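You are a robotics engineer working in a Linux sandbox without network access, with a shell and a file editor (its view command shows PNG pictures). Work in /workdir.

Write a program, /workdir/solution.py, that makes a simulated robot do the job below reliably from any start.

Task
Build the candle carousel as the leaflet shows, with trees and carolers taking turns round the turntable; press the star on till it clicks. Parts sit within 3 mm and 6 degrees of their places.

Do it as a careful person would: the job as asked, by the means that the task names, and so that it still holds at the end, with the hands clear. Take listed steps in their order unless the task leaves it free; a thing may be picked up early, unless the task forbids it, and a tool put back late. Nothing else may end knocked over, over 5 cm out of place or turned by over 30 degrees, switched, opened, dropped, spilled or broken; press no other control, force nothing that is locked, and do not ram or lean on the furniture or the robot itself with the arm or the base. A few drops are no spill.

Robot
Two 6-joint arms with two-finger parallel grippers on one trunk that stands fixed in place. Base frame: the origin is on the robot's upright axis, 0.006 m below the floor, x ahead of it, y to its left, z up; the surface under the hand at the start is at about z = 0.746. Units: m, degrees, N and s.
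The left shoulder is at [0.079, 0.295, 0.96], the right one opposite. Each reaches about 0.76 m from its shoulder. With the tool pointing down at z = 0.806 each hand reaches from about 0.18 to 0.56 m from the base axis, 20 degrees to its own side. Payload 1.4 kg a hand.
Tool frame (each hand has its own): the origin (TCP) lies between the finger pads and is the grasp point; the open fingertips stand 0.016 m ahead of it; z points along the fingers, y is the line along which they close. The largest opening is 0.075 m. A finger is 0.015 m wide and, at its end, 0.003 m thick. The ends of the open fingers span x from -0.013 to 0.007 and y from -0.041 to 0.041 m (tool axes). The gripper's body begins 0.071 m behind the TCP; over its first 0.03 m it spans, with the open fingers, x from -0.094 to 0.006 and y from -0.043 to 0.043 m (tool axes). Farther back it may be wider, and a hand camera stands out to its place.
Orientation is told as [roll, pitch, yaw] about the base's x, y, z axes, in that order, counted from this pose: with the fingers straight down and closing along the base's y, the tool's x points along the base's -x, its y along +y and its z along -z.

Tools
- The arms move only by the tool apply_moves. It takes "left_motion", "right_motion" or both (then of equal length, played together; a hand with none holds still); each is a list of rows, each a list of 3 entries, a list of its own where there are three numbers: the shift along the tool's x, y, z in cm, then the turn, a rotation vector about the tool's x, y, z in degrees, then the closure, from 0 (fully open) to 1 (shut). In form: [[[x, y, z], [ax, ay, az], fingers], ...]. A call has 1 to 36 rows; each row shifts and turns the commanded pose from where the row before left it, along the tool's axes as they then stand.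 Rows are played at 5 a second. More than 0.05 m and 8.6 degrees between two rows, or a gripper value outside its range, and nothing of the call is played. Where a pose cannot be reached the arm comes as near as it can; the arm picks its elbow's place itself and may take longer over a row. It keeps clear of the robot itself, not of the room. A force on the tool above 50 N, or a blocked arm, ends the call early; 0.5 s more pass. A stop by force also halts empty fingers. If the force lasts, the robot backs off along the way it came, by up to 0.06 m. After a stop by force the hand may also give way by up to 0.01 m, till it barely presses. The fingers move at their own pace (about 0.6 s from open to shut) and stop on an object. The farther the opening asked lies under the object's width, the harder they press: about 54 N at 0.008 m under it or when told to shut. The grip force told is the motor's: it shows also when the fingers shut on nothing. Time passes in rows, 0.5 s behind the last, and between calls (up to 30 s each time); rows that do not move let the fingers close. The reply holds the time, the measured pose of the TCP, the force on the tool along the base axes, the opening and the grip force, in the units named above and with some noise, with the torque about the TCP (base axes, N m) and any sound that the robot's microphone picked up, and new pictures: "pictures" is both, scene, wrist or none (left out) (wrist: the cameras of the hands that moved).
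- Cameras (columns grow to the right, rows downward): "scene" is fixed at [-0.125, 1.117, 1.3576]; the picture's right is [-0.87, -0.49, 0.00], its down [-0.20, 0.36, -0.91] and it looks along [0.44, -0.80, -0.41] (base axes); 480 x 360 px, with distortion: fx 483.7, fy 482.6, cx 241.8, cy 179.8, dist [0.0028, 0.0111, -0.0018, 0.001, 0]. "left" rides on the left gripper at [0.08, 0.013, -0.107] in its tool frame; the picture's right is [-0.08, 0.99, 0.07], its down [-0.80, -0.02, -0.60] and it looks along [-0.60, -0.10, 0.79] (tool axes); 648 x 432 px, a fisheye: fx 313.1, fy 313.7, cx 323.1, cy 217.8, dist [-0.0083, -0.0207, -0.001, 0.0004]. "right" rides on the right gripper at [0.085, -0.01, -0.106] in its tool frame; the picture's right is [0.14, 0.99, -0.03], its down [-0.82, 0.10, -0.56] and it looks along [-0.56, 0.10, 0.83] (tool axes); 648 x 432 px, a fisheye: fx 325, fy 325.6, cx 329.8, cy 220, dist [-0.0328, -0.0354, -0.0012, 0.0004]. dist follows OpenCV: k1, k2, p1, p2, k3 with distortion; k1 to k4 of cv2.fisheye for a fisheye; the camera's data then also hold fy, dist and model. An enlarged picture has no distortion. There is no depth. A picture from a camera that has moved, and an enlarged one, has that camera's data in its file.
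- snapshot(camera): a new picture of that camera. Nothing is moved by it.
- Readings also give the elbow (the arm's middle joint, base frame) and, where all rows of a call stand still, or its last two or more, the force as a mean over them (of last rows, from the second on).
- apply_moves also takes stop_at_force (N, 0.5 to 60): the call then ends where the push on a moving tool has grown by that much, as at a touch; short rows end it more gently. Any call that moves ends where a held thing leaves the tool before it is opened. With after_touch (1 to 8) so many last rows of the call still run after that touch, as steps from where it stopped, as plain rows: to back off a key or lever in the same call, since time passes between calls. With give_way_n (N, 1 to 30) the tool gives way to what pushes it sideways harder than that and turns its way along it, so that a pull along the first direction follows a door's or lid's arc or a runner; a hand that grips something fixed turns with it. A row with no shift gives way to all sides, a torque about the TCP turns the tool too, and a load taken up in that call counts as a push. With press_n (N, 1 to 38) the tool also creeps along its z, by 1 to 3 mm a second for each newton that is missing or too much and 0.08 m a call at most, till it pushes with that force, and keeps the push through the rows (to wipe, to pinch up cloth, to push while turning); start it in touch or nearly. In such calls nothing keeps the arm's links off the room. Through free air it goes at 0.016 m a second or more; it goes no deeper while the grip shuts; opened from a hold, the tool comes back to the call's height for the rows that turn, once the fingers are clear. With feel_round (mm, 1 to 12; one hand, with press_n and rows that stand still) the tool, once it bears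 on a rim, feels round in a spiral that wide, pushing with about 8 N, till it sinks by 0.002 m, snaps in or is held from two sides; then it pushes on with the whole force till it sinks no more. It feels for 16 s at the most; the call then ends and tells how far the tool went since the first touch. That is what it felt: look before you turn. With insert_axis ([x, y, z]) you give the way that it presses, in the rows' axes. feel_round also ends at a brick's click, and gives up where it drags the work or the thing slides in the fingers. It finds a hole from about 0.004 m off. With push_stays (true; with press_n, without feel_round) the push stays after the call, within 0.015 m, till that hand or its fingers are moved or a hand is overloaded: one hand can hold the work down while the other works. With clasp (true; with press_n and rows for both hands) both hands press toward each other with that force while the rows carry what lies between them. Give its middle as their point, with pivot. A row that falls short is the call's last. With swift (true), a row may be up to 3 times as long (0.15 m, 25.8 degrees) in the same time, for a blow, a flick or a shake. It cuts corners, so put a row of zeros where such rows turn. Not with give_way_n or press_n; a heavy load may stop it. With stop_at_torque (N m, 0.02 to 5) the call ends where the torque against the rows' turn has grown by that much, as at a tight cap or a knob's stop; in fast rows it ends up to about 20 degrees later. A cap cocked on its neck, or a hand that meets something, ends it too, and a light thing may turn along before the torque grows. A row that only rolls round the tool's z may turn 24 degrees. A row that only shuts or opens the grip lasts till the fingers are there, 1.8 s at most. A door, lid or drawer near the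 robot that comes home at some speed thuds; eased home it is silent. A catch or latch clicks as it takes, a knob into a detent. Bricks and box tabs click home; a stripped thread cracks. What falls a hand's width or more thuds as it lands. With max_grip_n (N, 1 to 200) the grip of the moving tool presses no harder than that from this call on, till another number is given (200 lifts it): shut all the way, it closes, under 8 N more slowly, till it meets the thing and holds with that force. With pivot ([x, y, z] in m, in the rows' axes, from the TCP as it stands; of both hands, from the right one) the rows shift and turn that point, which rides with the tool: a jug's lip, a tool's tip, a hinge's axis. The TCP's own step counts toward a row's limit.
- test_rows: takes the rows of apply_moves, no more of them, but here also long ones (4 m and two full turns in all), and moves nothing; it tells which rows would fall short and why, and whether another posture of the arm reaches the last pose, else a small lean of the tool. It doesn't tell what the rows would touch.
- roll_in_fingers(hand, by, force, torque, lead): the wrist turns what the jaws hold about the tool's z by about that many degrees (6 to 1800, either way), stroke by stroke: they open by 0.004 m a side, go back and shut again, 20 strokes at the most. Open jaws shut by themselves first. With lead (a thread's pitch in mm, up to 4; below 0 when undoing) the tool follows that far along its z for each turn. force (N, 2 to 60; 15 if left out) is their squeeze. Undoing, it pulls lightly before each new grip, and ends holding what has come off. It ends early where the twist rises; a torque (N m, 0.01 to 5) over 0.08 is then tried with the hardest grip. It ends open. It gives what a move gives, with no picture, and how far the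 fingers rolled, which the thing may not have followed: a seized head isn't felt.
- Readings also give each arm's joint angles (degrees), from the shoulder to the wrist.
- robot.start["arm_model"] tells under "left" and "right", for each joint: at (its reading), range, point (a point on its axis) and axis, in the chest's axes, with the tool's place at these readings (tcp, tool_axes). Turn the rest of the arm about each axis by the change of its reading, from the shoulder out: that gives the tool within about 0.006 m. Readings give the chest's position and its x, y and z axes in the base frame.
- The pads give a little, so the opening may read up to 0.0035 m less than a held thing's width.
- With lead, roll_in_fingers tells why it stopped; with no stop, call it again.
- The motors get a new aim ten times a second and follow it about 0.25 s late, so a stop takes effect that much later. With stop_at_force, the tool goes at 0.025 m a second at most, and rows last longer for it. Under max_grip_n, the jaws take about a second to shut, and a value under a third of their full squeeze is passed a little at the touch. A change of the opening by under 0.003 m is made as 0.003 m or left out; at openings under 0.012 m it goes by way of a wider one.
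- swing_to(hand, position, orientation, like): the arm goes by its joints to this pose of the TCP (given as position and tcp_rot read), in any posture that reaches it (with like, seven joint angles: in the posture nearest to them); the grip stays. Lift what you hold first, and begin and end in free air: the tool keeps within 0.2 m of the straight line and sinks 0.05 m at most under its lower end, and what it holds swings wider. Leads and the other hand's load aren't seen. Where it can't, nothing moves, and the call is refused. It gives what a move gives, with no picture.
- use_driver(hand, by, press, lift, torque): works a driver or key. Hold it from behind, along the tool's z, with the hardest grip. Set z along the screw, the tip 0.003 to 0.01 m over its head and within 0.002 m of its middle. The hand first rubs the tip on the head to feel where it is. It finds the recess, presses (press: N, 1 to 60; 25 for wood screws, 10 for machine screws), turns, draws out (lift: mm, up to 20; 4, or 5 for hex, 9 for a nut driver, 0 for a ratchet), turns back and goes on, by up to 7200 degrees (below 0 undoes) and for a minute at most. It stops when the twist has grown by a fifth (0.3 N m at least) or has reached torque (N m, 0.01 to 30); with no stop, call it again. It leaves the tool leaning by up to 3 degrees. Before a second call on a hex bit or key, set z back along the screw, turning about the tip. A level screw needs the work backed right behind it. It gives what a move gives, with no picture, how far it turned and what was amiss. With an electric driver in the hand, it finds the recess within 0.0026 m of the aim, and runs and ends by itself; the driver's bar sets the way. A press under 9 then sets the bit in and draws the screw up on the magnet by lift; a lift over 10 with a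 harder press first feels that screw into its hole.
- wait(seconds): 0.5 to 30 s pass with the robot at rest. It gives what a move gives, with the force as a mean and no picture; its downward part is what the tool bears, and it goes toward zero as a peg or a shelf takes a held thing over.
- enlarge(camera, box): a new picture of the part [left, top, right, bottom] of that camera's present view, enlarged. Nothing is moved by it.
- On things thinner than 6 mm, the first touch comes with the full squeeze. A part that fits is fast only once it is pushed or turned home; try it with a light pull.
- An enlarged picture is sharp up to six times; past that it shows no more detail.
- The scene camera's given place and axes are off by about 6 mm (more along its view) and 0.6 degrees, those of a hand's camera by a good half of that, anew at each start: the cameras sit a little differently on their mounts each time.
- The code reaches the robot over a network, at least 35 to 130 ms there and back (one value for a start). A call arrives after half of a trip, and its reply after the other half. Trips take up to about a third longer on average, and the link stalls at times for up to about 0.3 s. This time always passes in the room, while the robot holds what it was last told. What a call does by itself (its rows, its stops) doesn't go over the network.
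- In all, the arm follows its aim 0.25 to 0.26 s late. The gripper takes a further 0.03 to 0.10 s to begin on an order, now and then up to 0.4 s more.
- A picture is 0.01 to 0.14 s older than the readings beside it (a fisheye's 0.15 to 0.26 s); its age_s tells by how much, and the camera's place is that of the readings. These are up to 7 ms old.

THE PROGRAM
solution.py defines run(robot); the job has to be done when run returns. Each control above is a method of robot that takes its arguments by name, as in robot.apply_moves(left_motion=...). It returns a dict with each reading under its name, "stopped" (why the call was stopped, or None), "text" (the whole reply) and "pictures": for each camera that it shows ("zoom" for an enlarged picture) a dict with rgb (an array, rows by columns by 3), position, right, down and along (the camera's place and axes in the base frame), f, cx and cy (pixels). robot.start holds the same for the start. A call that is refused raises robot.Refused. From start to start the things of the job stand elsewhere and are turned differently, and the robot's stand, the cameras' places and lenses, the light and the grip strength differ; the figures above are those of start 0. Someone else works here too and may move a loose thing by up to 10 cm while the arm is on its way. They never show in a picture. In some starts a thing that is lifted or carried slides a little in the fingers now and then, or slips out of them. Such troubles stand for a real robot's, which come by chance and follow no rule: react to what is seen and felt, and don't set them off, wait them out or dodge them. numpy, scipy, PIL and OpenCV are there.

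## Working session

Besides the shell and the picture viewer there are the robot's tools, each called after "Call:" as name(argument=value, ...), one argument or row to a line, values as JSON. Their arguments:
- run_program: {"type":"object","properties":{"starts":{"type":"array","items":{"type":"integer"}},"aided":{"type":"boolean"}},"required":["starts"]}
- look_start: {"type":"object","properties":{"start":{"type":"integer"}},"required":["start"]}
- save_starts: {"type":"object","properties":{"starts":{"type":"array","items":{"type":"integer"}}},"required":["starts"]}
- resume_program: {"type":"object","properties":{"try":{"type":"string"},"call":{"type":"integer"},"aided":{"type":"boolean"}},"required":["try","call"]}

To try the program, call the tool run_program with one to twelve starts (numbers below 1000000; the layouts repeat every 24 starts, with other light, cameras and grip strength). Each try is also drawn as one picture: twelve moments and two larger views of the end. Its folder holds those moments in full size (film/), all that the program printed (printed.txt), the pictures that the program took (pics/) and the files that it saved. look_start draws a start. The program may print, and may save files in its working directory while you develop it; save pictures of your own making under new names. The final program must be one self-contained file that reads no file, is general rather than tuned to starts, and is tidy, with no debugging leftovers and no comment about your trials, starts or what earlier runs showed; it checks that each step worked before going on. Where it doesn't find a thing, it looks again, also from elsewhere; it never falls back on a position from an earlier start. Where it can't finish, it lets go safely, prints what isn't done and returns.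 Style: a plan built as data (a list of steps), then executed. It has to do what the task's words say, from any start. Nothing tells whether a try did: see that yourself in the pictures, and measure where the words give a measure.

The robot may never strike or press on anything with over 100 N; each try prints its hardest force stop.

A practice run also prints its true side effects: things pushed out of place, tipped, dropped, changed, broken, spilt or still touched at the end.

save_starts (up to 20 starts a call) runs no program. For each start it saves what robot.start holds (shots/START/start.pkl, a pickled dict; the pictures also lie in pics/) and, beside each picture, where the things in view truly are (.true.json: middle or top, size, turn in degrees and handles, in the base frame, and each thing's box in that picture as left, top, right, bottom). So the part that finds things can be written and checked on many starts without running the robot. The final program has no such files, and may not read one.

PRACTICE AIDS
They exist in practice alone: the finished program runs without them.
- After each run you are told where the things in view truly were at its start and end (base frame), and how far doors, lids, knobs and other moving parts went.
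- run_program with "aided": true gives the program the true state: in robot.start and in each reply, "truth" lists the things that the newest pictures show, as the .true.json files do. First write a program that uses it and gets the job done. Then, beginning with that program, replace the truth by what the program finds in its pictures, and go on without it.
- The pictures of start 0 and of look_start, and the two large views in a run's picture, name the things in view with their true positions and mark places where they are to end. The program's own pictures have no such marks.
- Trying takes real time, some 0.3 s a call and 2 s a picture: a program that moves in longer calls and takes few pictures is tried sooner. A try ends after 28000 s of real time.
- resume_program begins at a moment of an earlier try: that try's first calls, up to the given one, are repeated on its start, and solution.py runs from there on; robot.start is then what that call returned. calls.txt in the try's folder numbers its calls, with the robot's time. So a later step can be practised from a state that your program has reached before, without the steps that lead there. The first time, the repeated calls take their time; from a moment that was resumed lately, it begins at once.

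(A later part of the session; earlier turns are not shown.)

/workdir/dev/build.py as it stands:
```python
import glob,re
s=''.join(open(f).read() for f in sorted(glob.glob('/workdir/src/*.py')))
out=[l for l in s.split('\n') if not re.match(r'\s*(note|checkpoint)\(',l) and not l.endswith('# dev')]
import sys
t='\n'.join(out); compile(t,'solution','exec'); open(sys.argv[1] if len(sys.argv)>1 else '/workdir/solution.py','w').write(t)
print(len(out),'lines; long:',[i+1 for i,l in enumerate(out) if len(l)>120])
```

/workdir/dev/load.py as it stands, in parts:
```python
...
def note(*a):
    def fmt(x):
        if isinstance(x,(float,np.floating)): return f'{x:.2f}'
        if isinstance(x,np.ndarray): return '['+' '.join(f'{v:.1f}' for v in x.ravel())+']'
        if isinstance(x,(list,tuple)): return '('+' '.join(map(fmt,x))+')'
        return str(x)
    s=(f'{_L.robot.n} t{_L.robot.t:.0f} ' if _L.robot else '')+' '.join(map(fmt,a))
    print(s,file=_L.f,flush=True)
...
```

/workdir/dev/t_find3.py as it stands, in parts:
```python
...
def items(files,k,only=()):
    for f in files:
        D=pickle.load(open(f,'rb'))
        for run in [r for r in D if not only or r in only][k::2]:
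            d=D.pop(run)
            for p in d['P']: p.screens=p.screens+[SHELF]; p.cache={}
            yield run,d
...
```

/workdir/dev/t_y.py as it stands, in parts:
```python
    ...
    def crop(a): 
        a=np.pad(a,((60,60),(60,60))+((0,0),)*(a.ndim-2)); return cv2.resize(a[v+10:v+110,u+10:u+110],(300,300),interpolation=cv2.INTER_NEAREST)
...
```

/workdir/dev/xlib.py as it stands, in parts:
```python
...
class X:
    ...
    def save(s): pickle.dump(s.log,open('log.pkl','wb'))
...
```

Call:
run_program(
  starts=[200,201,162,163,164,166],
)

```text
start 200: the program ran to its end; ended at 921 s after 593 calls; force stops 0; side effects: none; picture: runs/040_start200/film.png
truly, at the start (base frame, m): carousel base middle [0.404, -0.007, 0.761], turned -83.0 degrees; carousel turntable middle [0.262, -0.399, 0.766], turned -73.0 degrees; green fir tree middle [0.242, 0.202, 0.778], turned -178.0 degrees; red caroler middle [0.31, 0.212, 0.776], turned -4.0 degrees; green fir tree middle [0.234, 0.381, 0.773], turned 35.0 degrees; red caroler middle [0.355, 0.36, 0.77], turned 173.0 degrees; carousel pillar middle [0.421, 0.322, 0.814], turned -148.0 degrees; carousel candle middle [0.363, 0.319, 0.785], turned -18.0 degrees; carousel pillar middle [0.424, 0.266, 0.814], turned -89.0 degrees; carousel candle middle [0.343, 0.265, 0.785], turned 158.0 degrees; carousel pillar middle [0.405, 0.212, 0.814], turned 158.0 degrees; carousel candle middle [0.369, 0.208, 0.785], turned -142.0 degrees; carousel pillar middle [0.429, 0.154, 0.814], turned -88.0 degrees; carousel candle middle [0.371, 0.152, 0.785], turned -87.0 degrees; carousel cross middle [0.314, -0.231, 0.763], turned 89.0 degrees; carousel spindle middle [0.256, 0.283, 0.827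], turned -144.0 degrees
truly, at the end (base frame, m): carousel base middle [0.387, -0.027, 0.761], turned -83.0 degrees; carousel turntable middle [0.388, -0.027, 0.785], turned 7.0 degrees; green fir tree middle [0.391, -0.058, 0.808], turned -172.0 degrees; red caroler middle [0.419, -0.024, 0.806], turned 19.0 degrees; green fir tree middle [0.384, 0.003, 0.808], turned 42.0 degrees; red caroler middle [0.357, -0.031, 0.806], turned -62.0 degrees; carousel pillar middle [0.335, 0.013, 0.825], turned 173.0 degrees; carousel candle middle [0.306, -0.038, 0.797], turned -57.0 degrees; carousel pillar middle [0.427, 0.025, 0.825], turned -142.0 degrees; carousel candle middle [0.377, 0.055, 0.797], turned 135.0 degrees; carousel pillar middle [0.347, -0.079, 0.825], turned 104.0 degrees; carousel candle middle [0.469, -0.017, 0.797], turned 179.0 degrees; carousel pillar middle [0.44, -0.068, 0.825], turned -142.0 degrees; carousel candle middle [0.398, -0.108, 0.797], turned -65.0 degrees; carousel cross middle [0.388, -0.027, 0.886], turned 97.0 degrees; carousel spindle middle [0.388, -0.028, 0.857], turned -153.0 degrees
The carousel is built.

start 201: the program ran to its end; ended at 828 s after 601 calls; force stops 0; side effects: none; picture: runs/040_start201/film.png
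truly, at the start (base frame, m): carousel base middle [0.569, 0.021, 0.753], turned -85.0 degrees; carousel turntable middle [0.395, -0.383, 0.763], turned -50.0 degrees; green fir tree middle [0.466, 0.24, 0.77], turned -167.0 degrees; red caroler middle [0.374, 0.198, 0.767], turned -148.0 degrees; green fir tree middle [0.31, 0.205, 0.764], turned -54.0 degrees; red caroler middle [0.531, 0.383, 0.762], turned 81.0 degrees; carousel pillar middle [0.544, 0.344, 0.805], turned -162.0 degrees; carousel candle middle [0.507, 0.332, 0.777], turned 108.0 degrees; carousel pillar middle [0.55, 0.288, 0.805], turned -52.0 degrees; carousel candle middle [0.492, 0.282, 0.777], turned 36.0 degrees; carousel pillar middle [0.556, 0.232, 0.805], turned -10.0 degrees; carousel candle middle [0.498, 0.226, 0.777], turned -136.0 degrees; carousel pillar middle [0.562, 0.177, 0.805], turned -84.0 degrees; carousel candle middle [0.504, 0.17, 0.777], turned -84.0 degrees; carousel cross middle [0.431, -0.221, 0.755], turned 91.0 degrees; carousel spindle middle [0.396, 0.304, 0.819], turned 169.0 degrees
truly, at the end (base frame, m): carousel base middle [0.403, -0.034, 0.753], turned -84.0 degrees; carousel turntable middle [0.404, -0.034, 0.776], turned 5.0 degrees; green fir tree middle [0.373, -0.036, 0.8], turned 165.0 degrees; red caroler middle [0.407, -0.064, 0.797], turned 154.0 degrees; green fir tree middle [0.434, -0.031, 0.8], turned -98.0 degrees; red caroler middle [0.402, -0.003, 0.797], turned 40.0 degrees; carousel pillar middle [0.455, -0.076, 0.817], turned 171.0 degrees; carousel candle middle [0.322, -0.042, 0.788], turned 81.0 degrees; carousel pillar middle [0.362, -0.085, 0.817], turned -79.0 degrees; carousel candle middle [0.485, -0.026, 0.788], turned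 -6.0 degrees; carousel pillar middle [0.445, 0.016, 0.817], turned -51.0 degrees; carousel candle middle [0.396, 0.047, 0.788], turned -178.0 degrees; carousel pillar middle [0.353, 0.008, 0.817], turned -110.0 degrees; carousel candle middle [0.411, -0.117, 0.788], turned -50.0 degrees; carousel cross middle [0.404, -0.034, 0.878], turned 96.0 degrees; carousel spindle middle [0.404, -0.035, 0.849], turned 128.0 degrees
The carousel is built.

start 162: the program ran to its end; ended at 838 s after 562 calls; force stops 0; side effects: none; picture: runs/040_start162/film.png
truly, at the start (base frame, m): carousel base middle [0.543, -0.058, 0.764], turned -100.0 degrees; carousel turntable middle [0.311, -0.44, 0.775], turned -25.0 degrees; green fir tree middle [0.514, 0.347, 0.776], turned 22.0 degrees; red caroler middle [0.393, 0.34, 0.758], turned -108.0 degrees; green fir tree middle [0.368, 0.178, 0.776], turned -48.0 degrees; red caroler middle [0.57, 0.338, 0.773], turned -168.0 degrees; carousel pillar middle [0.596, 0.287, 0.819], turned 15.0 degrees; carousel candle middle [0.562, 0.288, 0.789], turned -164.0 degrees; carousel pillar middle [0.612, 0.219, 0.819], turned -39.0 degrees; carousel candle middle [0.552, 0.229, 0.789], turned -67.0 degrees; carousel pillar middle [0.602, 0.16, 0.819], turned -102.0 degrees; carousel candle middle [0.541, 0.171, 0.789], turned -78.0 degrees; carousel pillar middle [0.592, 0.102, 0.819], turned -100.0 degrees; carousel candle middle [0.531, 0.112, 0.789], turned -100.0 degrees; carousel cross middle [0.336, -0.266, 0.766], turned -12.0 degrees; carousel spindle middle [0.422, 0.292, 0.834], turned 104.0 degrees
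truly, at the end (base frame, m): carousel base middle [0.393, -0.021, 0.764], turned -100.0 degrees; carousel turntable middle [0.393, -0.021, 0.789], turned 82.0 degrees; green fir tree middle [0.398, 0.012, 0.814], turned -139.0 degrees; red caroler middle [0.361, -0.016, 0.811], turned 73.0 degrees; green fir tree middle [0.388, -0.053, 0.814], turned -136.0 degrees; red caroler middle [0.426, -0.025, 0.811], turned -117.0 degrees; carousel pillar middle [0.432, -0.078, 0.832], turned -12.0 degrees; carousel candle middle [0.408, 0.064, 0.802], turned 125.0 degrees; carousel pillar middle [0.335, -0.061, 0.832], turned -96.0 degrees; carousel candle middle [0.307, -0.005, 0.802], turned -94.0 degrees; carousel pillar middle [0.45, 0.019, 0.832], turned -129.0 degrees; carousel candle middle [0.479, -0.036, 0.802], turned -119.0 degrees; carousel pillar middle [0.353, 0.036, 0.832], turned -127.0 degrees; carousel candle middle [0.377, -0.106, 0.802], turned -37.0 degrees; carousel cross middle [0.393, -0.022, 0.896], turned -10.0 degrees; carousel spindle middle [0.393, -0.022, 0.865], turned 63.0 degrees
The carousel is built.

start 163: the program ran to its end; ended at 803 s after 530 calls; force stops 0; side effects: none; picture: runs/040_start163/film.png
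truly, at the start (base frame, m): carousel base middle [0.51, 0.053, 0.757], turned -94.0 degrees; carousel turntable middle [0.336, -0.309, 0.767], turned -8.0 degrees; green fir tree middle [0.461, 0.434, 0.768], turned -130.0 degrees; red caroler middle [0.391, 0.364, 0.771], turned -101.0 degrees; green fir tree middle [0.271, 0.276, 0.768], turned 73.0 degrees; red caroler middle [0.326, 0.378, 0.771], turned -144.0 degrees; carousel pillar middle [0.489, 0.377, 0.809], turned 101.0 degrees; carousel candle middle [0.451, 0.38, 0.78], turned -120.0 degrees; carousel pillar middle [0.49, 0.318, 0.809], turned -123.0 degrees; carousel candle middle [0.452, 0.324, 0.78], turned 17.0 degrees; carousel pillar middle [0.49, 0.276, 0.809], turned 112.0 degrees; carousel candle middle [0.454, 0.269, 0.78], turned 7.0 degrees; carousel pillar middle [0.513, 0.214, 0.809], turned -88.0 degrees; carousel candle middle [0.455, 0.213, 0.78], turned -88.0 degrees; carousel cross middle [0.39, -0.192, 0.759], turned -6.0 degrees; carousel spindle middle [0.34, 0.349, 0.822], turned -128.0 degrees
truly, at the end (base frame, m): carousel base middle [0.398, 0.062, 0.757], turned -94.0 degrees; carousel turntable middle [0.399, 0.061, 0.78], turned 87.0 degrees; green fir tree middle [0.4, 0.092, 0.803], turned -118.0 degrees; red caroler middle [0.429, 0.06, 0.801], turned -148.0 degrees; green fir tree middle [0.397, 0.031, 0.803], turned -7.0 degrees; red caroler middle [0.368, 0.063, 0.801], turned -29.0 degrees; carousel pillar middle [0.448, 0.105, 0.82], turned 83.0 degrees; carousel candle middle [0.317, 0.067, 0.792], turned -168.0 degrees; carousel pillar middle [0.356, 0.111, 0.82], turned -172.0 degrees; carousel candle middle [0.48, 0.057, 0.792], turned -46.0 degrees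; carousel pillar middle [0.35, 0.019, 0.82], turned 49.0 degrees; carousel candle middle [0.394, -0.019, 0.792], turned -25.0 degrees; carousel pillar middle [0.442, 0.013, 0.82], turned -137.0 degrees; carousel candle middle [0.404, 0.143, 0.792], turned -137.0 degrees; carousel cross middle [0.399, 0.062, 0.881], turned -4.0 degrees; carousel spindle middle [0.399, 0.061, 0.852], turned -177.0 degrees
The carousel is built.

start 164: the program ran to its end; ended at 878 s after 573 calls; force stops 0; side effects: none; picture: runs/040_start164/film.png
truly, at the start (base frame, m): carousel base middle [0.402, 0.081, 0.759], turned -89.0 degrees; carousel turntable middle [0.275, -0.292, 0.772], turned -81.0 degrees; green fir tree middle [0.318, 0.52, 0.754], turned -4.0 degrees; red caroler middle [0.227, 0.495, 0.754], turned 15.0 degrees; green fir tree middle [0.164, 0.478, 0.771], turned 151.0 degrees; red caroler middle [0.285, 0.326, 0.775], turned 169.0 degrees; carousel pillar middle [0.418, 0.427, 0.816], turned -152.0 degrees; carousel candle middle [0.355, 0.426, 0.785], turned 132.0 degrees; carousel pillar middle [0.419, 0.366, 0.816], turned -137.0 degrees; carousel candle middle [0.356, 0.365, 0.785], turned 121.0 degrees; carousel pillar middle [0.42, 0.306, 0.816], turned 15.0 degrees; carousel candle middle [0.357, 0.305, 0.785], turned 160.0 degrees; carousel pillar middle [0.421, 0.245, 0.816], turned -89.0 degrees; carousel candle middle [0.358, 0.244, 0.785], turned -89.0 degrees; carousel cross middle [0.227, -0.162, 0.762], turned 101.0 degrees; carousel spindle middle [0.234, 0.393, 0.831], turned -63.0 degrees
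truly, at the end (base frame, m): carousel base middle [0.402, 0.081, 0.759], turned -89.0 degrees; carousel turntable middle [0.402, 0.081, 0.785], turned -92.0 degrees; green fir tree middle [0.404, 0.114, 0.81], turned 173.0 degrees; red caroler middle [0.369, 0.082, 0.808], turned -71.0 degrees; green fir tree middle [0.401, 0.048, 0.81], turned -18.0 degrees; red caroler middle [0.435, 0.08, 0.808], turned 105.0 degrees; carousel pillar middle [0.351, 0.13, 0.828], turned 163.0 degrees; carousel candle middle [0.491, 0.082, 0.798], turned 73.0 degrees; carousel pillar middle [0.353, 0.029, 0.828], turned 163.0 degrees; carousel candle middle [0.313, 0.079, 0.798], turned 62.0 degrees; carousel pillar middle [0.452, 0.132, 0.828], turned -30.0 degrees; carousel candle middle [0.4, 0.169, 0.798], turned -125.0 degrees; carousel pillar middle [0.453, 0.031, 0.828], turned -119.0 degrees; carousel candle middle [0.404, -0.008, 0.798], turned -74.0 degrees; carousel cross middle [0.402, 0.081, 0.894], turned -179.0 degrees; carousel spindle middle [0.403, 0.081, 0.863], turned -92.0 degrees
The carousel is built.

start 166: the program ran to its end; ended at 957 s after 611 calls; force stops 0; side effects: none; picture: runs/040_start166/film.png
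truly, at the start (base frame, m): carousel base middle [0.418, -0.018, 0.762], turned -100.0 degrees; carousel turntable middle [0.266, -0.44, 0.767], turned -22.0 degrees; green fir tree middle [0.369, 0.306, 0.779], turned 113.0 degrees; red caroler middle [0.254, 0.306, 0.757], turned 81.0 degrees; green fir tree middle [0.22, 0.293, 0.773], turned 36.0 degrees; red caroler middle [0.31, 0.236, 0.777], turned 75.0 degrees; carousel pillar middle [0.491, 0.295, 0.814], turned -12.0 degrees; carousel candle middle [0.434, 0.301, 0.786], turned -145.0 degrees; carousel pillar middle [0.463, 0.234, 0.814], turned -150.0 degrees; carousel candle middle [0.428, 0.246, 0.786], turned -121.0 degrees; carousel pillar middle [0.458, 0.196, 0.814], turned 164.0 degrees; carousel candle middle [0.422, 0.19, 0.786], turned 2.0 degrees; carousel pillar middle [0.473, 0.128, 0.814], turned -96.0 degrees; carousel candle middle [0.416, 0.134, 0.786], turned -96.0 degrees; carousel cross middle [0.306, -0.219, 0.764], turned 87.0 degrees; carousel spindle middle [0.343, 0.27, 0.828], turned -47.0 degrees
truly, at the end (base frame, m): carousel base middle [0.392, -0.026, 0.762], turned -100.0 degrees; carousel turntable middle [0.392, -0.026, 0.786], turned 79.0 degrees; green fir tree middle [0.398, 0.004, 0.809], turned 73.0 degrees; red caroler middle [0.362, -0.02, 0.807], turned -171.0 degrees; green fir tree middle [0.386, -0.056, 0.809], turned -9.0 degrees; red caroler middle [0.422, -0.032, 0.807], turned -6.0 degrees; carousel pillar middle [0.429, -0.08, 0.826], turned -39.0 degrees; carousel candle middle [0.407, 0.055, 0.798], turned 144.0 degrees; carousel pillar middle [0.338, -0.063, 0.826], turned 78.0 degrees; carousel candle middle [0.311, -0.011, 0.798], turned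 -147.0 degrees; carousel pillar middle [0.355, 0.028, 0.826], turned 123.0 degrees; carousel candle middle [0.473, -0.04, 0.798], turned -39.0 degrees; carousel pillar middle [0.446, 0.011, 0.826], turned -138.0 degrees; carousel candle middle [0.377, -0.106, 0.798], turned -76.0 degrees; carousel cross middle [0.392, -0.026, 0.887], turned 79.0 degrees; carousel spindle middle [0.393, -0.026, 0.858], turned -88.0 degrees
The carousel is built.
```

```bash
cd /workdir && python dev/build.py && cp solution.py /tmp/final_b.py && cp -r src /tmp/src_040 && md5sum solution.py && grep -c "note(\|checkpoint\|# dev" solution.py; ls runs | grep -c "start20[6-9]\|start21[0-7]"
```

```text
2530 lines; long: []
e6506b6076d4bf869b0fb7a4a94324e1  solution.py
0
0
```

Call:
run_program(
  starts=[206,207,208,209,210,211],
)

```text
start 206: the program ran to its end; ended at 953 s after 629 calls; force stops 0; side effects: none; picture: runs/041_start206/film.png
truly, at the start (base frame, m): carousel base middle [0.471, -0.05, 0.748], turned -85.0 degrees; carousel turntable middle [0.319, -0.406, 0.759], turned -105.0 degrees; green fir tree middle [0.325, 0.336, 0.759], turned 62.0 degrees; red caroler middle [0.428, 0.316, 0.757], turned -87.0 degrees; green fir tree middle [0.262, 0.173, 0.759], turned 39.0 degrees; red caroler middle [0.387, 0.292, 0.762], turned -23.0 degrees; carousel pillar middle [0.535, 0.25, 0.799], turned 23.0 degrees; carousel candle middle [0.46, 0.269, 0.771], turned 15.0 degrees; carousel pillar middle [0.51, 0.21, 0.799], turned -156.0 degrees; carousel candle middle [0.455, 0.215, 0.771], turned -179.0 degrees; carousel pillar middle [0.505, 0.156, 0.799], turned -28.0 degrees; carousel candle middle [0.427, 0.153, 0.771], turned 91.0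 degrees; carousel pillar middle [0.5, 0.102, 0.799], turned -95.0 degrees; carousel candle middle [0.445, 0.107, 0.771], turned -95.0 degrees; carousel cross middle [0.352, -0.305, 0.75], turned -105.0 degrees; carousel spindle middle [0.328, 0.261, 0.812], turned 52.0 degrees
truly, at the end (base frame, m): carousel base middle [0.397, -0.053, 0.748], turned -85.0 degrees; carousel turntable middle [0.397, -0.053, 0.771], turned -81.0 degrees; green fir tree middle [0.368, -0.058, 0.794], turned -99.0 degrees; red caroler middle [0.402, -0.082, 0.791], turned -109.0 degrees; green fir tree middle [0.426, -0.048, 0.794], turned -12.0 degrees; red caroler middle [0.393, -0.024, 0.791], turned -35.0 degrees; carousel pillar middle [0.348, -0.012, 0.81], turned -16.0 degrees; carousel candle middle [0.389, 0.026, 0.782], turned -70.0 degrees; carousel pillar middle [0.437, -0.004, 0.81], turned 120.0 degrees; carousel candle middle [0.476, -0.045, 0.782], turned 156.0 degrees; carousel pillar middle [0.356, -0.102, 0.81], turned -83.0 degrees; carousel candle middle [0.404, -0.131, 0.782], turned 125.0 degrees; carousel pillar middle [0.446, -0.093, 0.81], turned -136.0 degrees; carousel candle middle [0.318, -0.061, 0.782], turned -105.0 degrees; carousel cross middle [0.398, -0.053, 0.869], turned -85.0 degrees; carousel spindle middle [0.397, -0.053, 0.841], turned 45.0 degrees
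Could not set out the base: the base is not where it was.
The carousel is built.

start 207: the program ran to its end; ended at 828 s after 564 calls; force stops 0; side effects: none; picture: runs/041_start207/film.png
truly, at the start (base frame, m): carousel base middle [0.512, -0.054, 0.758], turned -103.0 degrees; carousel turntable middle [0.315, -0.404, 0.763], turned 154.0 degrees; green fir tree middle [0.462, 0.214, 0.774], turned -162.0 degrees; red caroler middle [0.452, 0.31, 0.772], turned 12.0 degrees; green fir tree middle [0.464, 0.12, 0.774], turned -103.0 degrees; red caroler middle [0.5, 0.296, 0.772], turned 180.0 degrees; carousel pillar middle [0.589, 0.272, 0.809], turned 93.0 degrees; carousel candle middle [0.553, 0.266, 0.781], turned -115.0 degrees; carousel pillar middle [0.596, 0.201, 0.809], turned 70.0 degrees; carousel candle middle [0.541, 0.213, 0.781], turned 139.0 degrees; carousel pillar middle [0.584, 0.148, 0.809], turned 165.0 degrees; carousel candle middle [0.529, 0.16, 0.781], turned 75.0 degrees; carousel pillar middle [0.572, 0.095, 0.809], turned -103.0 degrees; carousel candle middle [0.517, 0.107, 0.781], turned -103.0 degrees; carousel cross middle [0.326, -0.187, 0.76], turned 162.0 degrees; carousel spindle middle [0.44, 0.284, 0.822], turned -136.0 degrees
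truly, at the end (base frame, m): carousel base middle [0.39, -0.015, 0.758], turned -112.0 degrees; carousel turntable middle [0.391, -0.016, 0.781], turned -110.0 degrees; green fir tree middle [0.363, -0.005, 0.803], turned 157.0 degrees; red caroler middle [0.402, 0.012, 0.801], turned -10.0 degrees; green fir tree middle [0.418, -0.026, 0.803], turned -126.0 degrees; red caroler middle [0.38, -0.043, 0.801], turned 35.0 degrees; carousel pillar middle [0.365, 0.043, 0.82], turned 23.0 degrees; carousel candle middle [0.419, 0.059, 0.792], turned 162.0 degrees; carousel pillar middle [0.332, -0.041, 0.82], turned 17.0 degrees; carousel candle middle [0.317, 0.014, 0.792], turned 100.0 degrees; carousel pillar middle [0.449, 0.01, 0.82], turned 126.0 degrees; carousel candle middle [0.361, -0.089, 0.792], turned 22.0 degrees; carousel pillar middle [0.416, -0.074, 0.82], turned -141.0 degrees; carousel candle middle [0.464, -0.045, 0.792], turned 9.0 degrees; carousel cross middle [0.391, -0.016, 0.879], turned 159.0 degrees; carousel spindle middle [0.391, -0.016, 0.851], turned -176.0 degrees
The carousel is built.

start 208: the program ran to its end; ended at 914 s after 628 calls; force stops 0; side effects: none; picture: runs/041_start208/film.png
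truly, at the start (base frame, m): carousel base middle [0.555, 0.022, 0.765], turned -83.0 degrees; carousel turntable middle [0.486, -0.361, 0.777], turned 64.0 degrees; green fir tree middle [0.392, 0.369, 0.783], turned -1.0 degrees; red caroler middle [0.457, 0.275, 0.781], turned 23.0 degrees; green fir tree middle [0.286, 0.233, 0.777], turned -104.0 degrees; red caroler middle [0.479, 0.406, 0.774], turned 156.0 degrees; carousel pillar middle [0.536, 0.368, 0.821], turned 136.0 degrees; carousel candle middle [0.474, 0.361, 0.79], turned 29.0 degrees; carousel pillar middle [0.543, 0.308, 0.821], turned 79.0 degrees; carousel candle middle [0.481, 0.301, 0.79], turned -15.0 degrees; carousel pillar middle [0.55, 0.248, 0.821], turned 11.0 degrees; carousel candle middle [0.488, 0.241, 0.79], turned 76.0 degrees; carousel pillar middle [0.557, 0.188, 0.821], turned -83.0 degrees; carousel candle middle [0.495, 0.181, 0.79], turned -83.0 degrees; carousel cross middle [0.468, -0.243, 0.767], turned -78.0 degrees; carousel spindle middle [0.358, 0.316, 0.836], turned -17.0 degrees
truly, at the end (base frame, m): carousel base middle [0.4, -0.025, 0.765], turned -80.0 degrees; carousel turntable middle [0.401, -0.025, 0.79], turned 100.0 degrees; green fir tree middle [0.368, -0.031, 0.815], turned 113.0 degrees; red caroler middle [0.395, 0.007, 0.813], turned -44.0 degrees; green fir tree middle [0.433, -0.019, 0.815], turned -49.0 degrees; red caroler middle [0.407, -0.058, 0.813], turned 135.0 degrees; carousel pillar middle [0.458, -0.066, 0.834], turned 100.0 degrees; carousel candle middle [0.313, -0.04, 0.803], turned 8.0 degrees; carousel pillar middle [0.342, 0.016, 0.834], turned 43.0 degrees; carousel candle middle [0.488, -0.01, 0.803], turned -51.0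 degrees; carousel pillar middle [0.441, 0.032, 0.834], turned -42.0 degrees; carousel candle middle [0.385, 0.062, 0.803], turned 39.0 degrees; carousel pillar middle [0.359, -0.083, 0.834], turned -150.0 degrees; carousel candle middle [0.415, -0.112, 0.803], turned -45.0 degrees; carousel cross middle [0.4, -0.026, 0.899], turned -80.0 degrees; carousel spindle middle [0.4, -0.026, 0.868], turned -67.0 degrees
Could not set out the base: the base did not get to its place.
The carousel is built.

start 209: the program ran to its end; ended at 1010 s after 585 calls; force stops 0; side effects: none; picture: runs/041_start209/film.png
truly, at the start (base frame, m): carousel base middle [0.382, 0.01, 0.746], turned -88.0 degrees; carousel turntable middle [0.281, -0.349, 0.756], turned 0.0 degrees; green fir tree middle [0.258, 0.338, 0.763], turned 80.0 degrees; red caroler middle [0.202, 0.327, 0.761], turned 8.0 degrees; green fir tree middle [0.194, 0.167, 0.757], turned 82.0 degrees; red caroler middle [0.191, 0.366, 0.755], turned -106.0 degrees; carousel pillar middle [0.389, 0.33, 0.798], turned -51.0 degrees; carousel candle middle [0.332, 0.326, 0.77], turned 83.0 degrees; carousel pillar middle [0.372, 0.286, 0.798], turned 62.0 degrees; carousel candle middle [0.337, 0.271, 0.77], turned 1.0 degrees; carousel pillar middle [0.398, 0.221, 0.798], turned 113.0 degrees; carousel candle middle [0.341, 0.216, 0.77], turned -128.0 degrees; carousel pillar middle [0.402, 0.166, 0.798], turned -85.0 degrees; carousel candle middle [0.345, 0.162, 0.77], turned -85.0 degrees; carousel cross middle [0.295, -0.192, 0.748], turned 4.0 degrees; carousel spindle middle [0.222, 0.309, 0.811], turned 165.0 degrees
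truly, at the end (base frame, m): carousel base middle [0.382, 0.01, 0.746], turned -88.0 degrees; carousel turntable middle [0.383, 0.01, 0.769], turned 90.0 degrees; green fir tree middle [0.414, 0.01, 0.792], turned -26.0 degrees; red caroler middle [0.383, 0.04, 0.79], turned -126.0 degrees; green fir tree middle [0.352, 0.009, 0.792], turned -39.0 degrees; red caroler middle [0.383, -0.021, 0.79], turned 73.0 degrees; carousel pillar middle [0.339, -0.037, 0.809], turned -155.0 degrees; carousel candle middle [0.302, 0.007, 0.781], turned -68.0 degrees; carousel pillar middle [0.335, 0.054, 0.809], turned 2.0 degrees; carousel candle middle [0.379, 0.091, 0.781], turned -14.0 degrees; carousel pillar middle [0.426, 0.057, 0.809], turned 98.0 degrees; carousel candle middle [0.386, -0.07, 0.781], turned -128.0 degrees; carousel pillar middle [0.43, -0.034, 0.809], turned -115.0 degrees; carousel candle middle [0.463, 0.013, 0.781], turned -100.0 degrees; carousel cross middle [0.383, 0.01, 0.869], turned 2.0 degrees; carousel spindle middle [0.383, 0.009, 0.84], turned 76.0 degrees
The carousel is built.

start 210: the program ran to its end; ended at 970 s after 651 calls; force stops 0; side effects: none; picture: runs/041_start210/film.png
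truly, at the start (base frame, m): carousel base middle [0.543, -0.058, 0.764], turned -100.0 degrees; carousel turntable middle [0.311, -0.44, 0.775], turned -25.0 degrees; green fir tree middle [0.514, 0.347, 0.776], turned 22.0 degrees; red caroler middle [0.378, 0.298, 0.759], turned -105.0 degrees; green fir tree middle [0.368, 0.178, 0.776], turned -48.0 degrees; red caroler middle [0.57, 0.338, 0.773], turned -168.0 degrees; carousel pillar middle [0.596, 0.287, 0.819], turned 15.0 degrees; carousel candle middle [0.562, 0.288, 0.789], turned -164.0 degrees; carousel pillar middle [0.612, 0.219, 0.819], turned -39.0 degrees; carousel candle middle [0.552, 0.229, 0.789], turned -67.0 degrees; carousel pillar middle [0.602, 0.16, 0.819], turned -102.0 degrees; carousel candle middle [0.541, 0.171, 0.789], turned -78.0 degrees; carousel pillar middle [0.592, 0.102, 0.819], turned -100.0 degrees; carousel candle middle [0.531, 0.112, 0.789], turned -100.0 degrees; carousel cross middle [0.336, -0.266, 0.766], turned -12.0 degrees; carousel spindle middle [0.422, 0.292, 0.834], turned 104.0 degrees
truly, at the end (base frame, m): carousel base middle [0.388, -0.024, 0.764], turned -98.0 degrees; carousel turntable middle [0.388, -0.025, 0.789], turned 82.0 degrees; green fir tree middle [0.356, -0.02, 0.814], turned 42.0 degrees; red caroler middle [0.393, 0.007, 0.811], turned 3.0 degrees; green fir tree middle [0.421, -0.029, 0.814], turned -72.0 degrees; red caroler middle [0.383, -0.057, 0.811], turned 169.0 degrees; carousel pillar middle [0.429, -0.08, 0.832], turned -10.0 degrees; carousel candle middle [0.401, 0.061, 0.802], turned 126.0 degrees; carousel pillar middle [0.332, -0.066, 0.832], turned -93.0 degrees; carousel candle middle [0.302, -0.012, 0.802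], turned -93.0 degrees; carousel pillar middle [0.444, 0.017, 0.832], turned -127.0 degrees; carousel candle middle [0.474, -0.037, 0.802], turned -117.0 degrees; carousel pillar middle [0.347, 0.032, 0.832], turned -125.0 degrees; carousel candle middle [0.375, -0.11, 0.802], turned -35.0 degrees; carousel cross middle [0.389, -0.025, 0.896], turned -8.0 degrees; carousel spindle middle [0.389, -0.025, 0.865], turned 64.0 degrees
Could not set out the base: the fingers missed the base.
The carousel is built.

start 211: the program ran to its end; ended at 822 s after 557 calls; force stops 0; side effects: none; picture: runs/041_start211/film.png
truly, at the start (base frame, m): carousel base middle [0.51, 0.053, 0.757], turned -94.0 degrees; carousel turntable middle [0.336, -0.309, 0.767], turned -8.0 degrees; green fir tree middle [0.461, 0.434, 0.768], turned -130.0 degrees; red caroler middle [0.391, 0.364, 0.771], turned -101.0 degrees; green fir tree middle [0.271, 0.276, 0.768], turned 73.0 degrees; red caroler middle [0.326, 0.378, 0.771], turned -144.0 degrees; carousel pillar middle [0.489, 0.377, 0.809], turned 101.0 degrees; carousel candle middle [0.451, 0.38, 0.78], turned -120.0 degrees; carousel pillar middle [0.49, 0.318, 0.809], turned -123.0 degrees; carousel candle middle [0.452, 0.324, 0.78], turned 17.0 degrees; carousel pillar middle [0.49, 0.276, 0.809], turned 112.0 degrees; carousel candle middle [0.454, 0.269, 0.78], turned 7.0 degrees; carousel pillar middle [0.513, 0.215, 0.809], turned -88.0 degrees; carousel candle middle [0.455, 0.213, 0.78], turned -88.0 degrees; carousel cross middle [0.39, -0.191, 0.759], turned -6.0 degrees; carousel spindle middle [0.34, 0.349, 0.822], turned -128.0 degrees
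truly, at the end (base frame, m): carousel base middle [0.402, 0.059, 0.757], turned -94.0 degrees; carousel turntable middle [0.403, 0.058, 0.78], turned 85.0 degrees; green fir tree middle [0.372, 0.061, 0.803], turned -103.0 degrees; red caroler middle [0.4, 0.027, 0.801], turned 45.0 degrees; green fir tree middle [0.434, 0.056, 0.803], turned 101.0 degrees; red caroler middle [0.406, 0.089, 0.801], turned -146.0 degrees; carousel pillar middle [0.452, 0.101, 0.82], turned 83.0 degrees; carousel candle middle [0.484, 0.053, 0.792], turned 162.0 degrees; carousel pillar middle [0.359, 0.108, 0.82], turned -171.0 degrees; carousel candle middle [0.321, 0.064, 0.792], turned -15.0 degrees; carousel pillar middle [0.354, 0.015, 0.82], turned 49.0 degrees; carousel candle middle [0.398, -0.023, 0.792], turned -25.0 degrees; carousel pillar middle [0.445, 0.009, 0.82], turned -136.0 degrees; carousel candle middle [0.408, 0.14, 0.792], turned -137.0 degrees; carousel cross middle [0.403, 0.059, 0.881], turned -4.0 degrees; carousel spindle middle [0.403, 0.059, 0.852], turned -176.0 degrees
The carousel is built.
```

```bash
cd /workdir && md5sum solution.py /tmp/final_b.py && ls runs | tail -8 && ls runs/041_start206 runs/041_start206/film
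```

```text
e6506b6076d4bf869b0fb7a4a94324e1  solution.py
e6506b6076d4bf869b0fb7a4a94324e1  /tmp/final_b.py
held_035_start138
held_035_start139
noway
scr_026_start56
scr_028_start64
scr_028_start67
scr_028_start68
scr_028_start71
runs/041_start206:
calls.txt
film
film.png
pics
printed.txt
solution.py

runs/041_start206/film:
00_0s.png
01_27s.png
02_67s.png
03_96s.png
04_173s.png
05_217s.png
06_302s.png
07_384s.png
08_530s.png
09_657s.png
10_875s.png
11_953s.png
```

```bash
cd /workdir && python -c "
from PIL import Image
import glob
fs=[sorted(glob.glob(f'runs/041_start{s}/film/11_*.png'))[0] for s in range(206,212)]
ims=[Image.open(f) for f in fs]
print([i.size for i in ims])
print(Image.open('runs/041_start206/film.png').size)
w,h=ims[0].size
S=Image.new('RGB',(w*3,h*2))
for k,i in enumerate(ims): S.paste(i,((k%3)*w,(k//3)*h))
S.save('/tmp/end041.png')
"
```

```text
[(640, 400), (640, 400), (640, 400), (640, 400), (640, 400), (640, 400)]
(1280, 1000)
```

View /tmp/end041.png

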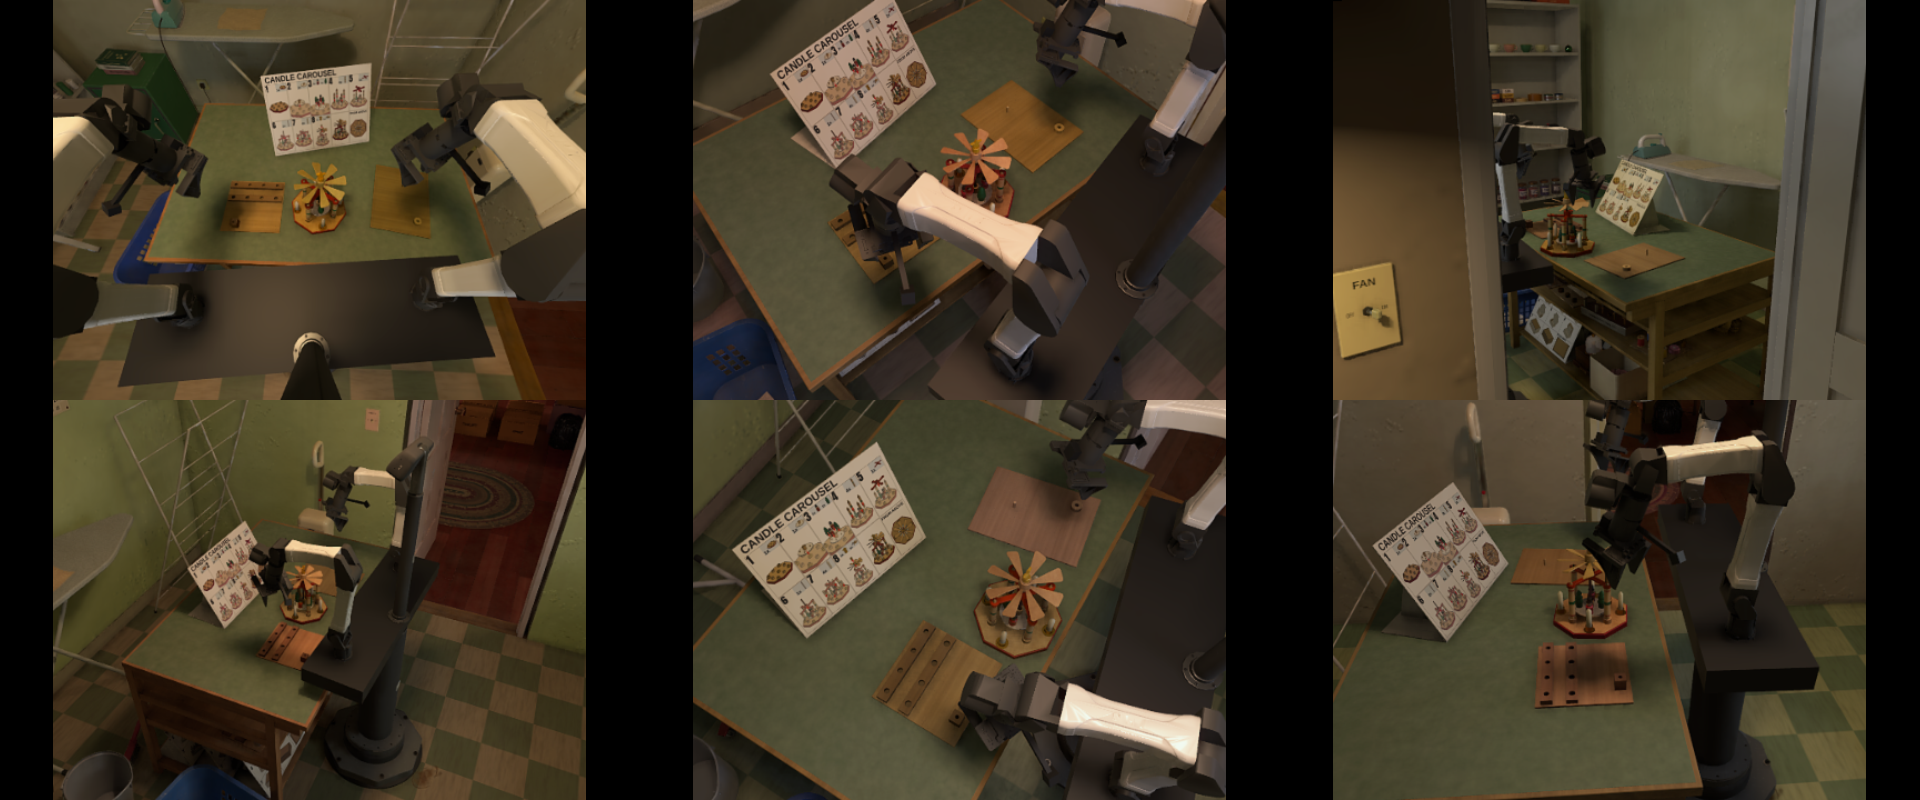

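```bash
cd /workdir && python -c "
from PIL import Image
import glob
cs={206:(320,195),207:(337,170),208:(288,225),209:(303,195),210:(382,200),211:(310,195)}
S=Image.new('RGB',(1500,1000))
for k,(s,c) in enumerate(cs.items()):
    i=Image.open(sorted(glob.glob(f'runs/041_start{s}/film/11_*.png'))[0])
    r=60 if s in (207,210,211) else 45
    S.paste(i.crop((c[0]-r,c[1]-r,c[0]+r,c[1]+r)).resize((500,500),Image.LANCZOS),((k%3)*500,(k//3)*500))
S.save('/tmp/end041z.png')
"; for s in 206 207 208 209 210 211; do echo == $s; cat runs/041_start$s/printed.txt | tail -5; grep -ci "snap\b\|click" runs/041_start$s/calls.txt; ls runs/041_start$s/pics | tail -4; done
```

```text
== 206
Could not set out the base: the base is not where it was.
The carousel is built.
0
676_zoom.json
676_zoom.png
677_zoom.json
677_zoom.png
== 207
The carousel is built.
0
608_zoom.json
608_zoom.png
609_zoom.json
609_zoom.png
== 208
Could not set out the base: the base did not get to its place.
The carousel is built.
0
675_zoom.json
675_zoom.png
676_zoom.json
676_zoom.png
== 209
The carousel is built.
0
629_zoom.json
629_zoom.png
630_zoom.json
630_zoom.png
== 210
Could not set out the base: the fingers missed the base.
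The carousel is built.
0
696_zoom.json
696_zoom.png
697_zoom.json
697_zoom.png
== 211
The carousel is built.
0
599_zoom.json
599_zoom.png
600_zoom.json
600_zoom.png
```

View /tmp/end041z.png

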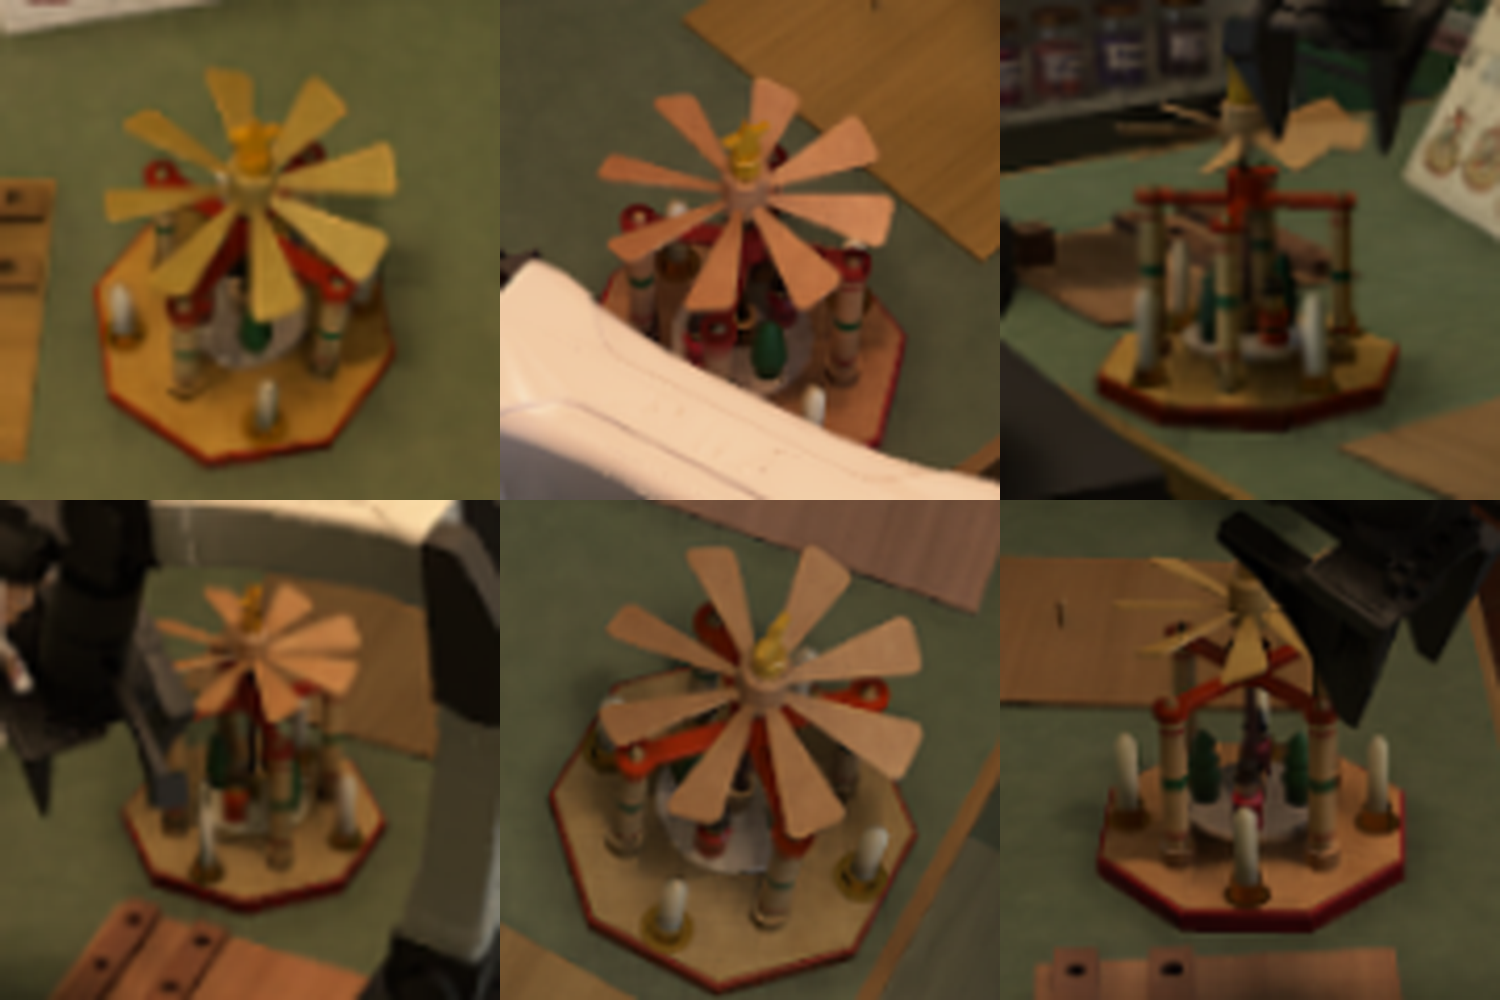

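```bash
cd /workdir && python -c "
from PIL import Image
import glob
S=Image.new('RGB',(1800,900))
for k,s in enumerate(range(206,212)):
    fs=sorted(glob.glob(f'runs/041_start{s}/pics/*.png'))[-3:]
    for j,f in enumerate(fs):
        i=Image.open(f); i.thumbnail((300,300)); S.paste(i,(k*300,j*300))
S.save('/tmp/last041.png')
"; tail -32 runs/041_start211/calls.txt | cut -c1-200
```

```text
526 774.5 s apply_moves
527 774.6 s enlarge
528 774.6 s enlarge
529 779.3 s apply_moves
530 779.4 s enlarge
531 779.5 s enlarge
532 785.8 s apply_moves
533 785.9 s enlarge
534 786.0 s enlarge
535 789.1 s apply_moves
536 791.1 s apply_moves
537 791.2 s enlarge
538 791.3 s enlarge
539 797.4 s apply_moves
540 797.4 s snapshot
541 797.8 s enlarge
542 799.5 s apply_moves
543 800.9 s apply_moves
544 802.3 s apply_moves
545 803.6 s apply_moves
546 804.8 s apply_moves
547 806.0 s apply_moves
548 807.1 s apply_moves
549 808.5 s apply_moves
550 810.1 s apply_moves
551 811.5 s apply_moves
552 813.1 s apply_moves
553 815.0 s apply_moves
554 815.0 s enlarge
555 815.1 s enlarge
556 819.2 s apply_moves
557 821.8 s apply_moves
```

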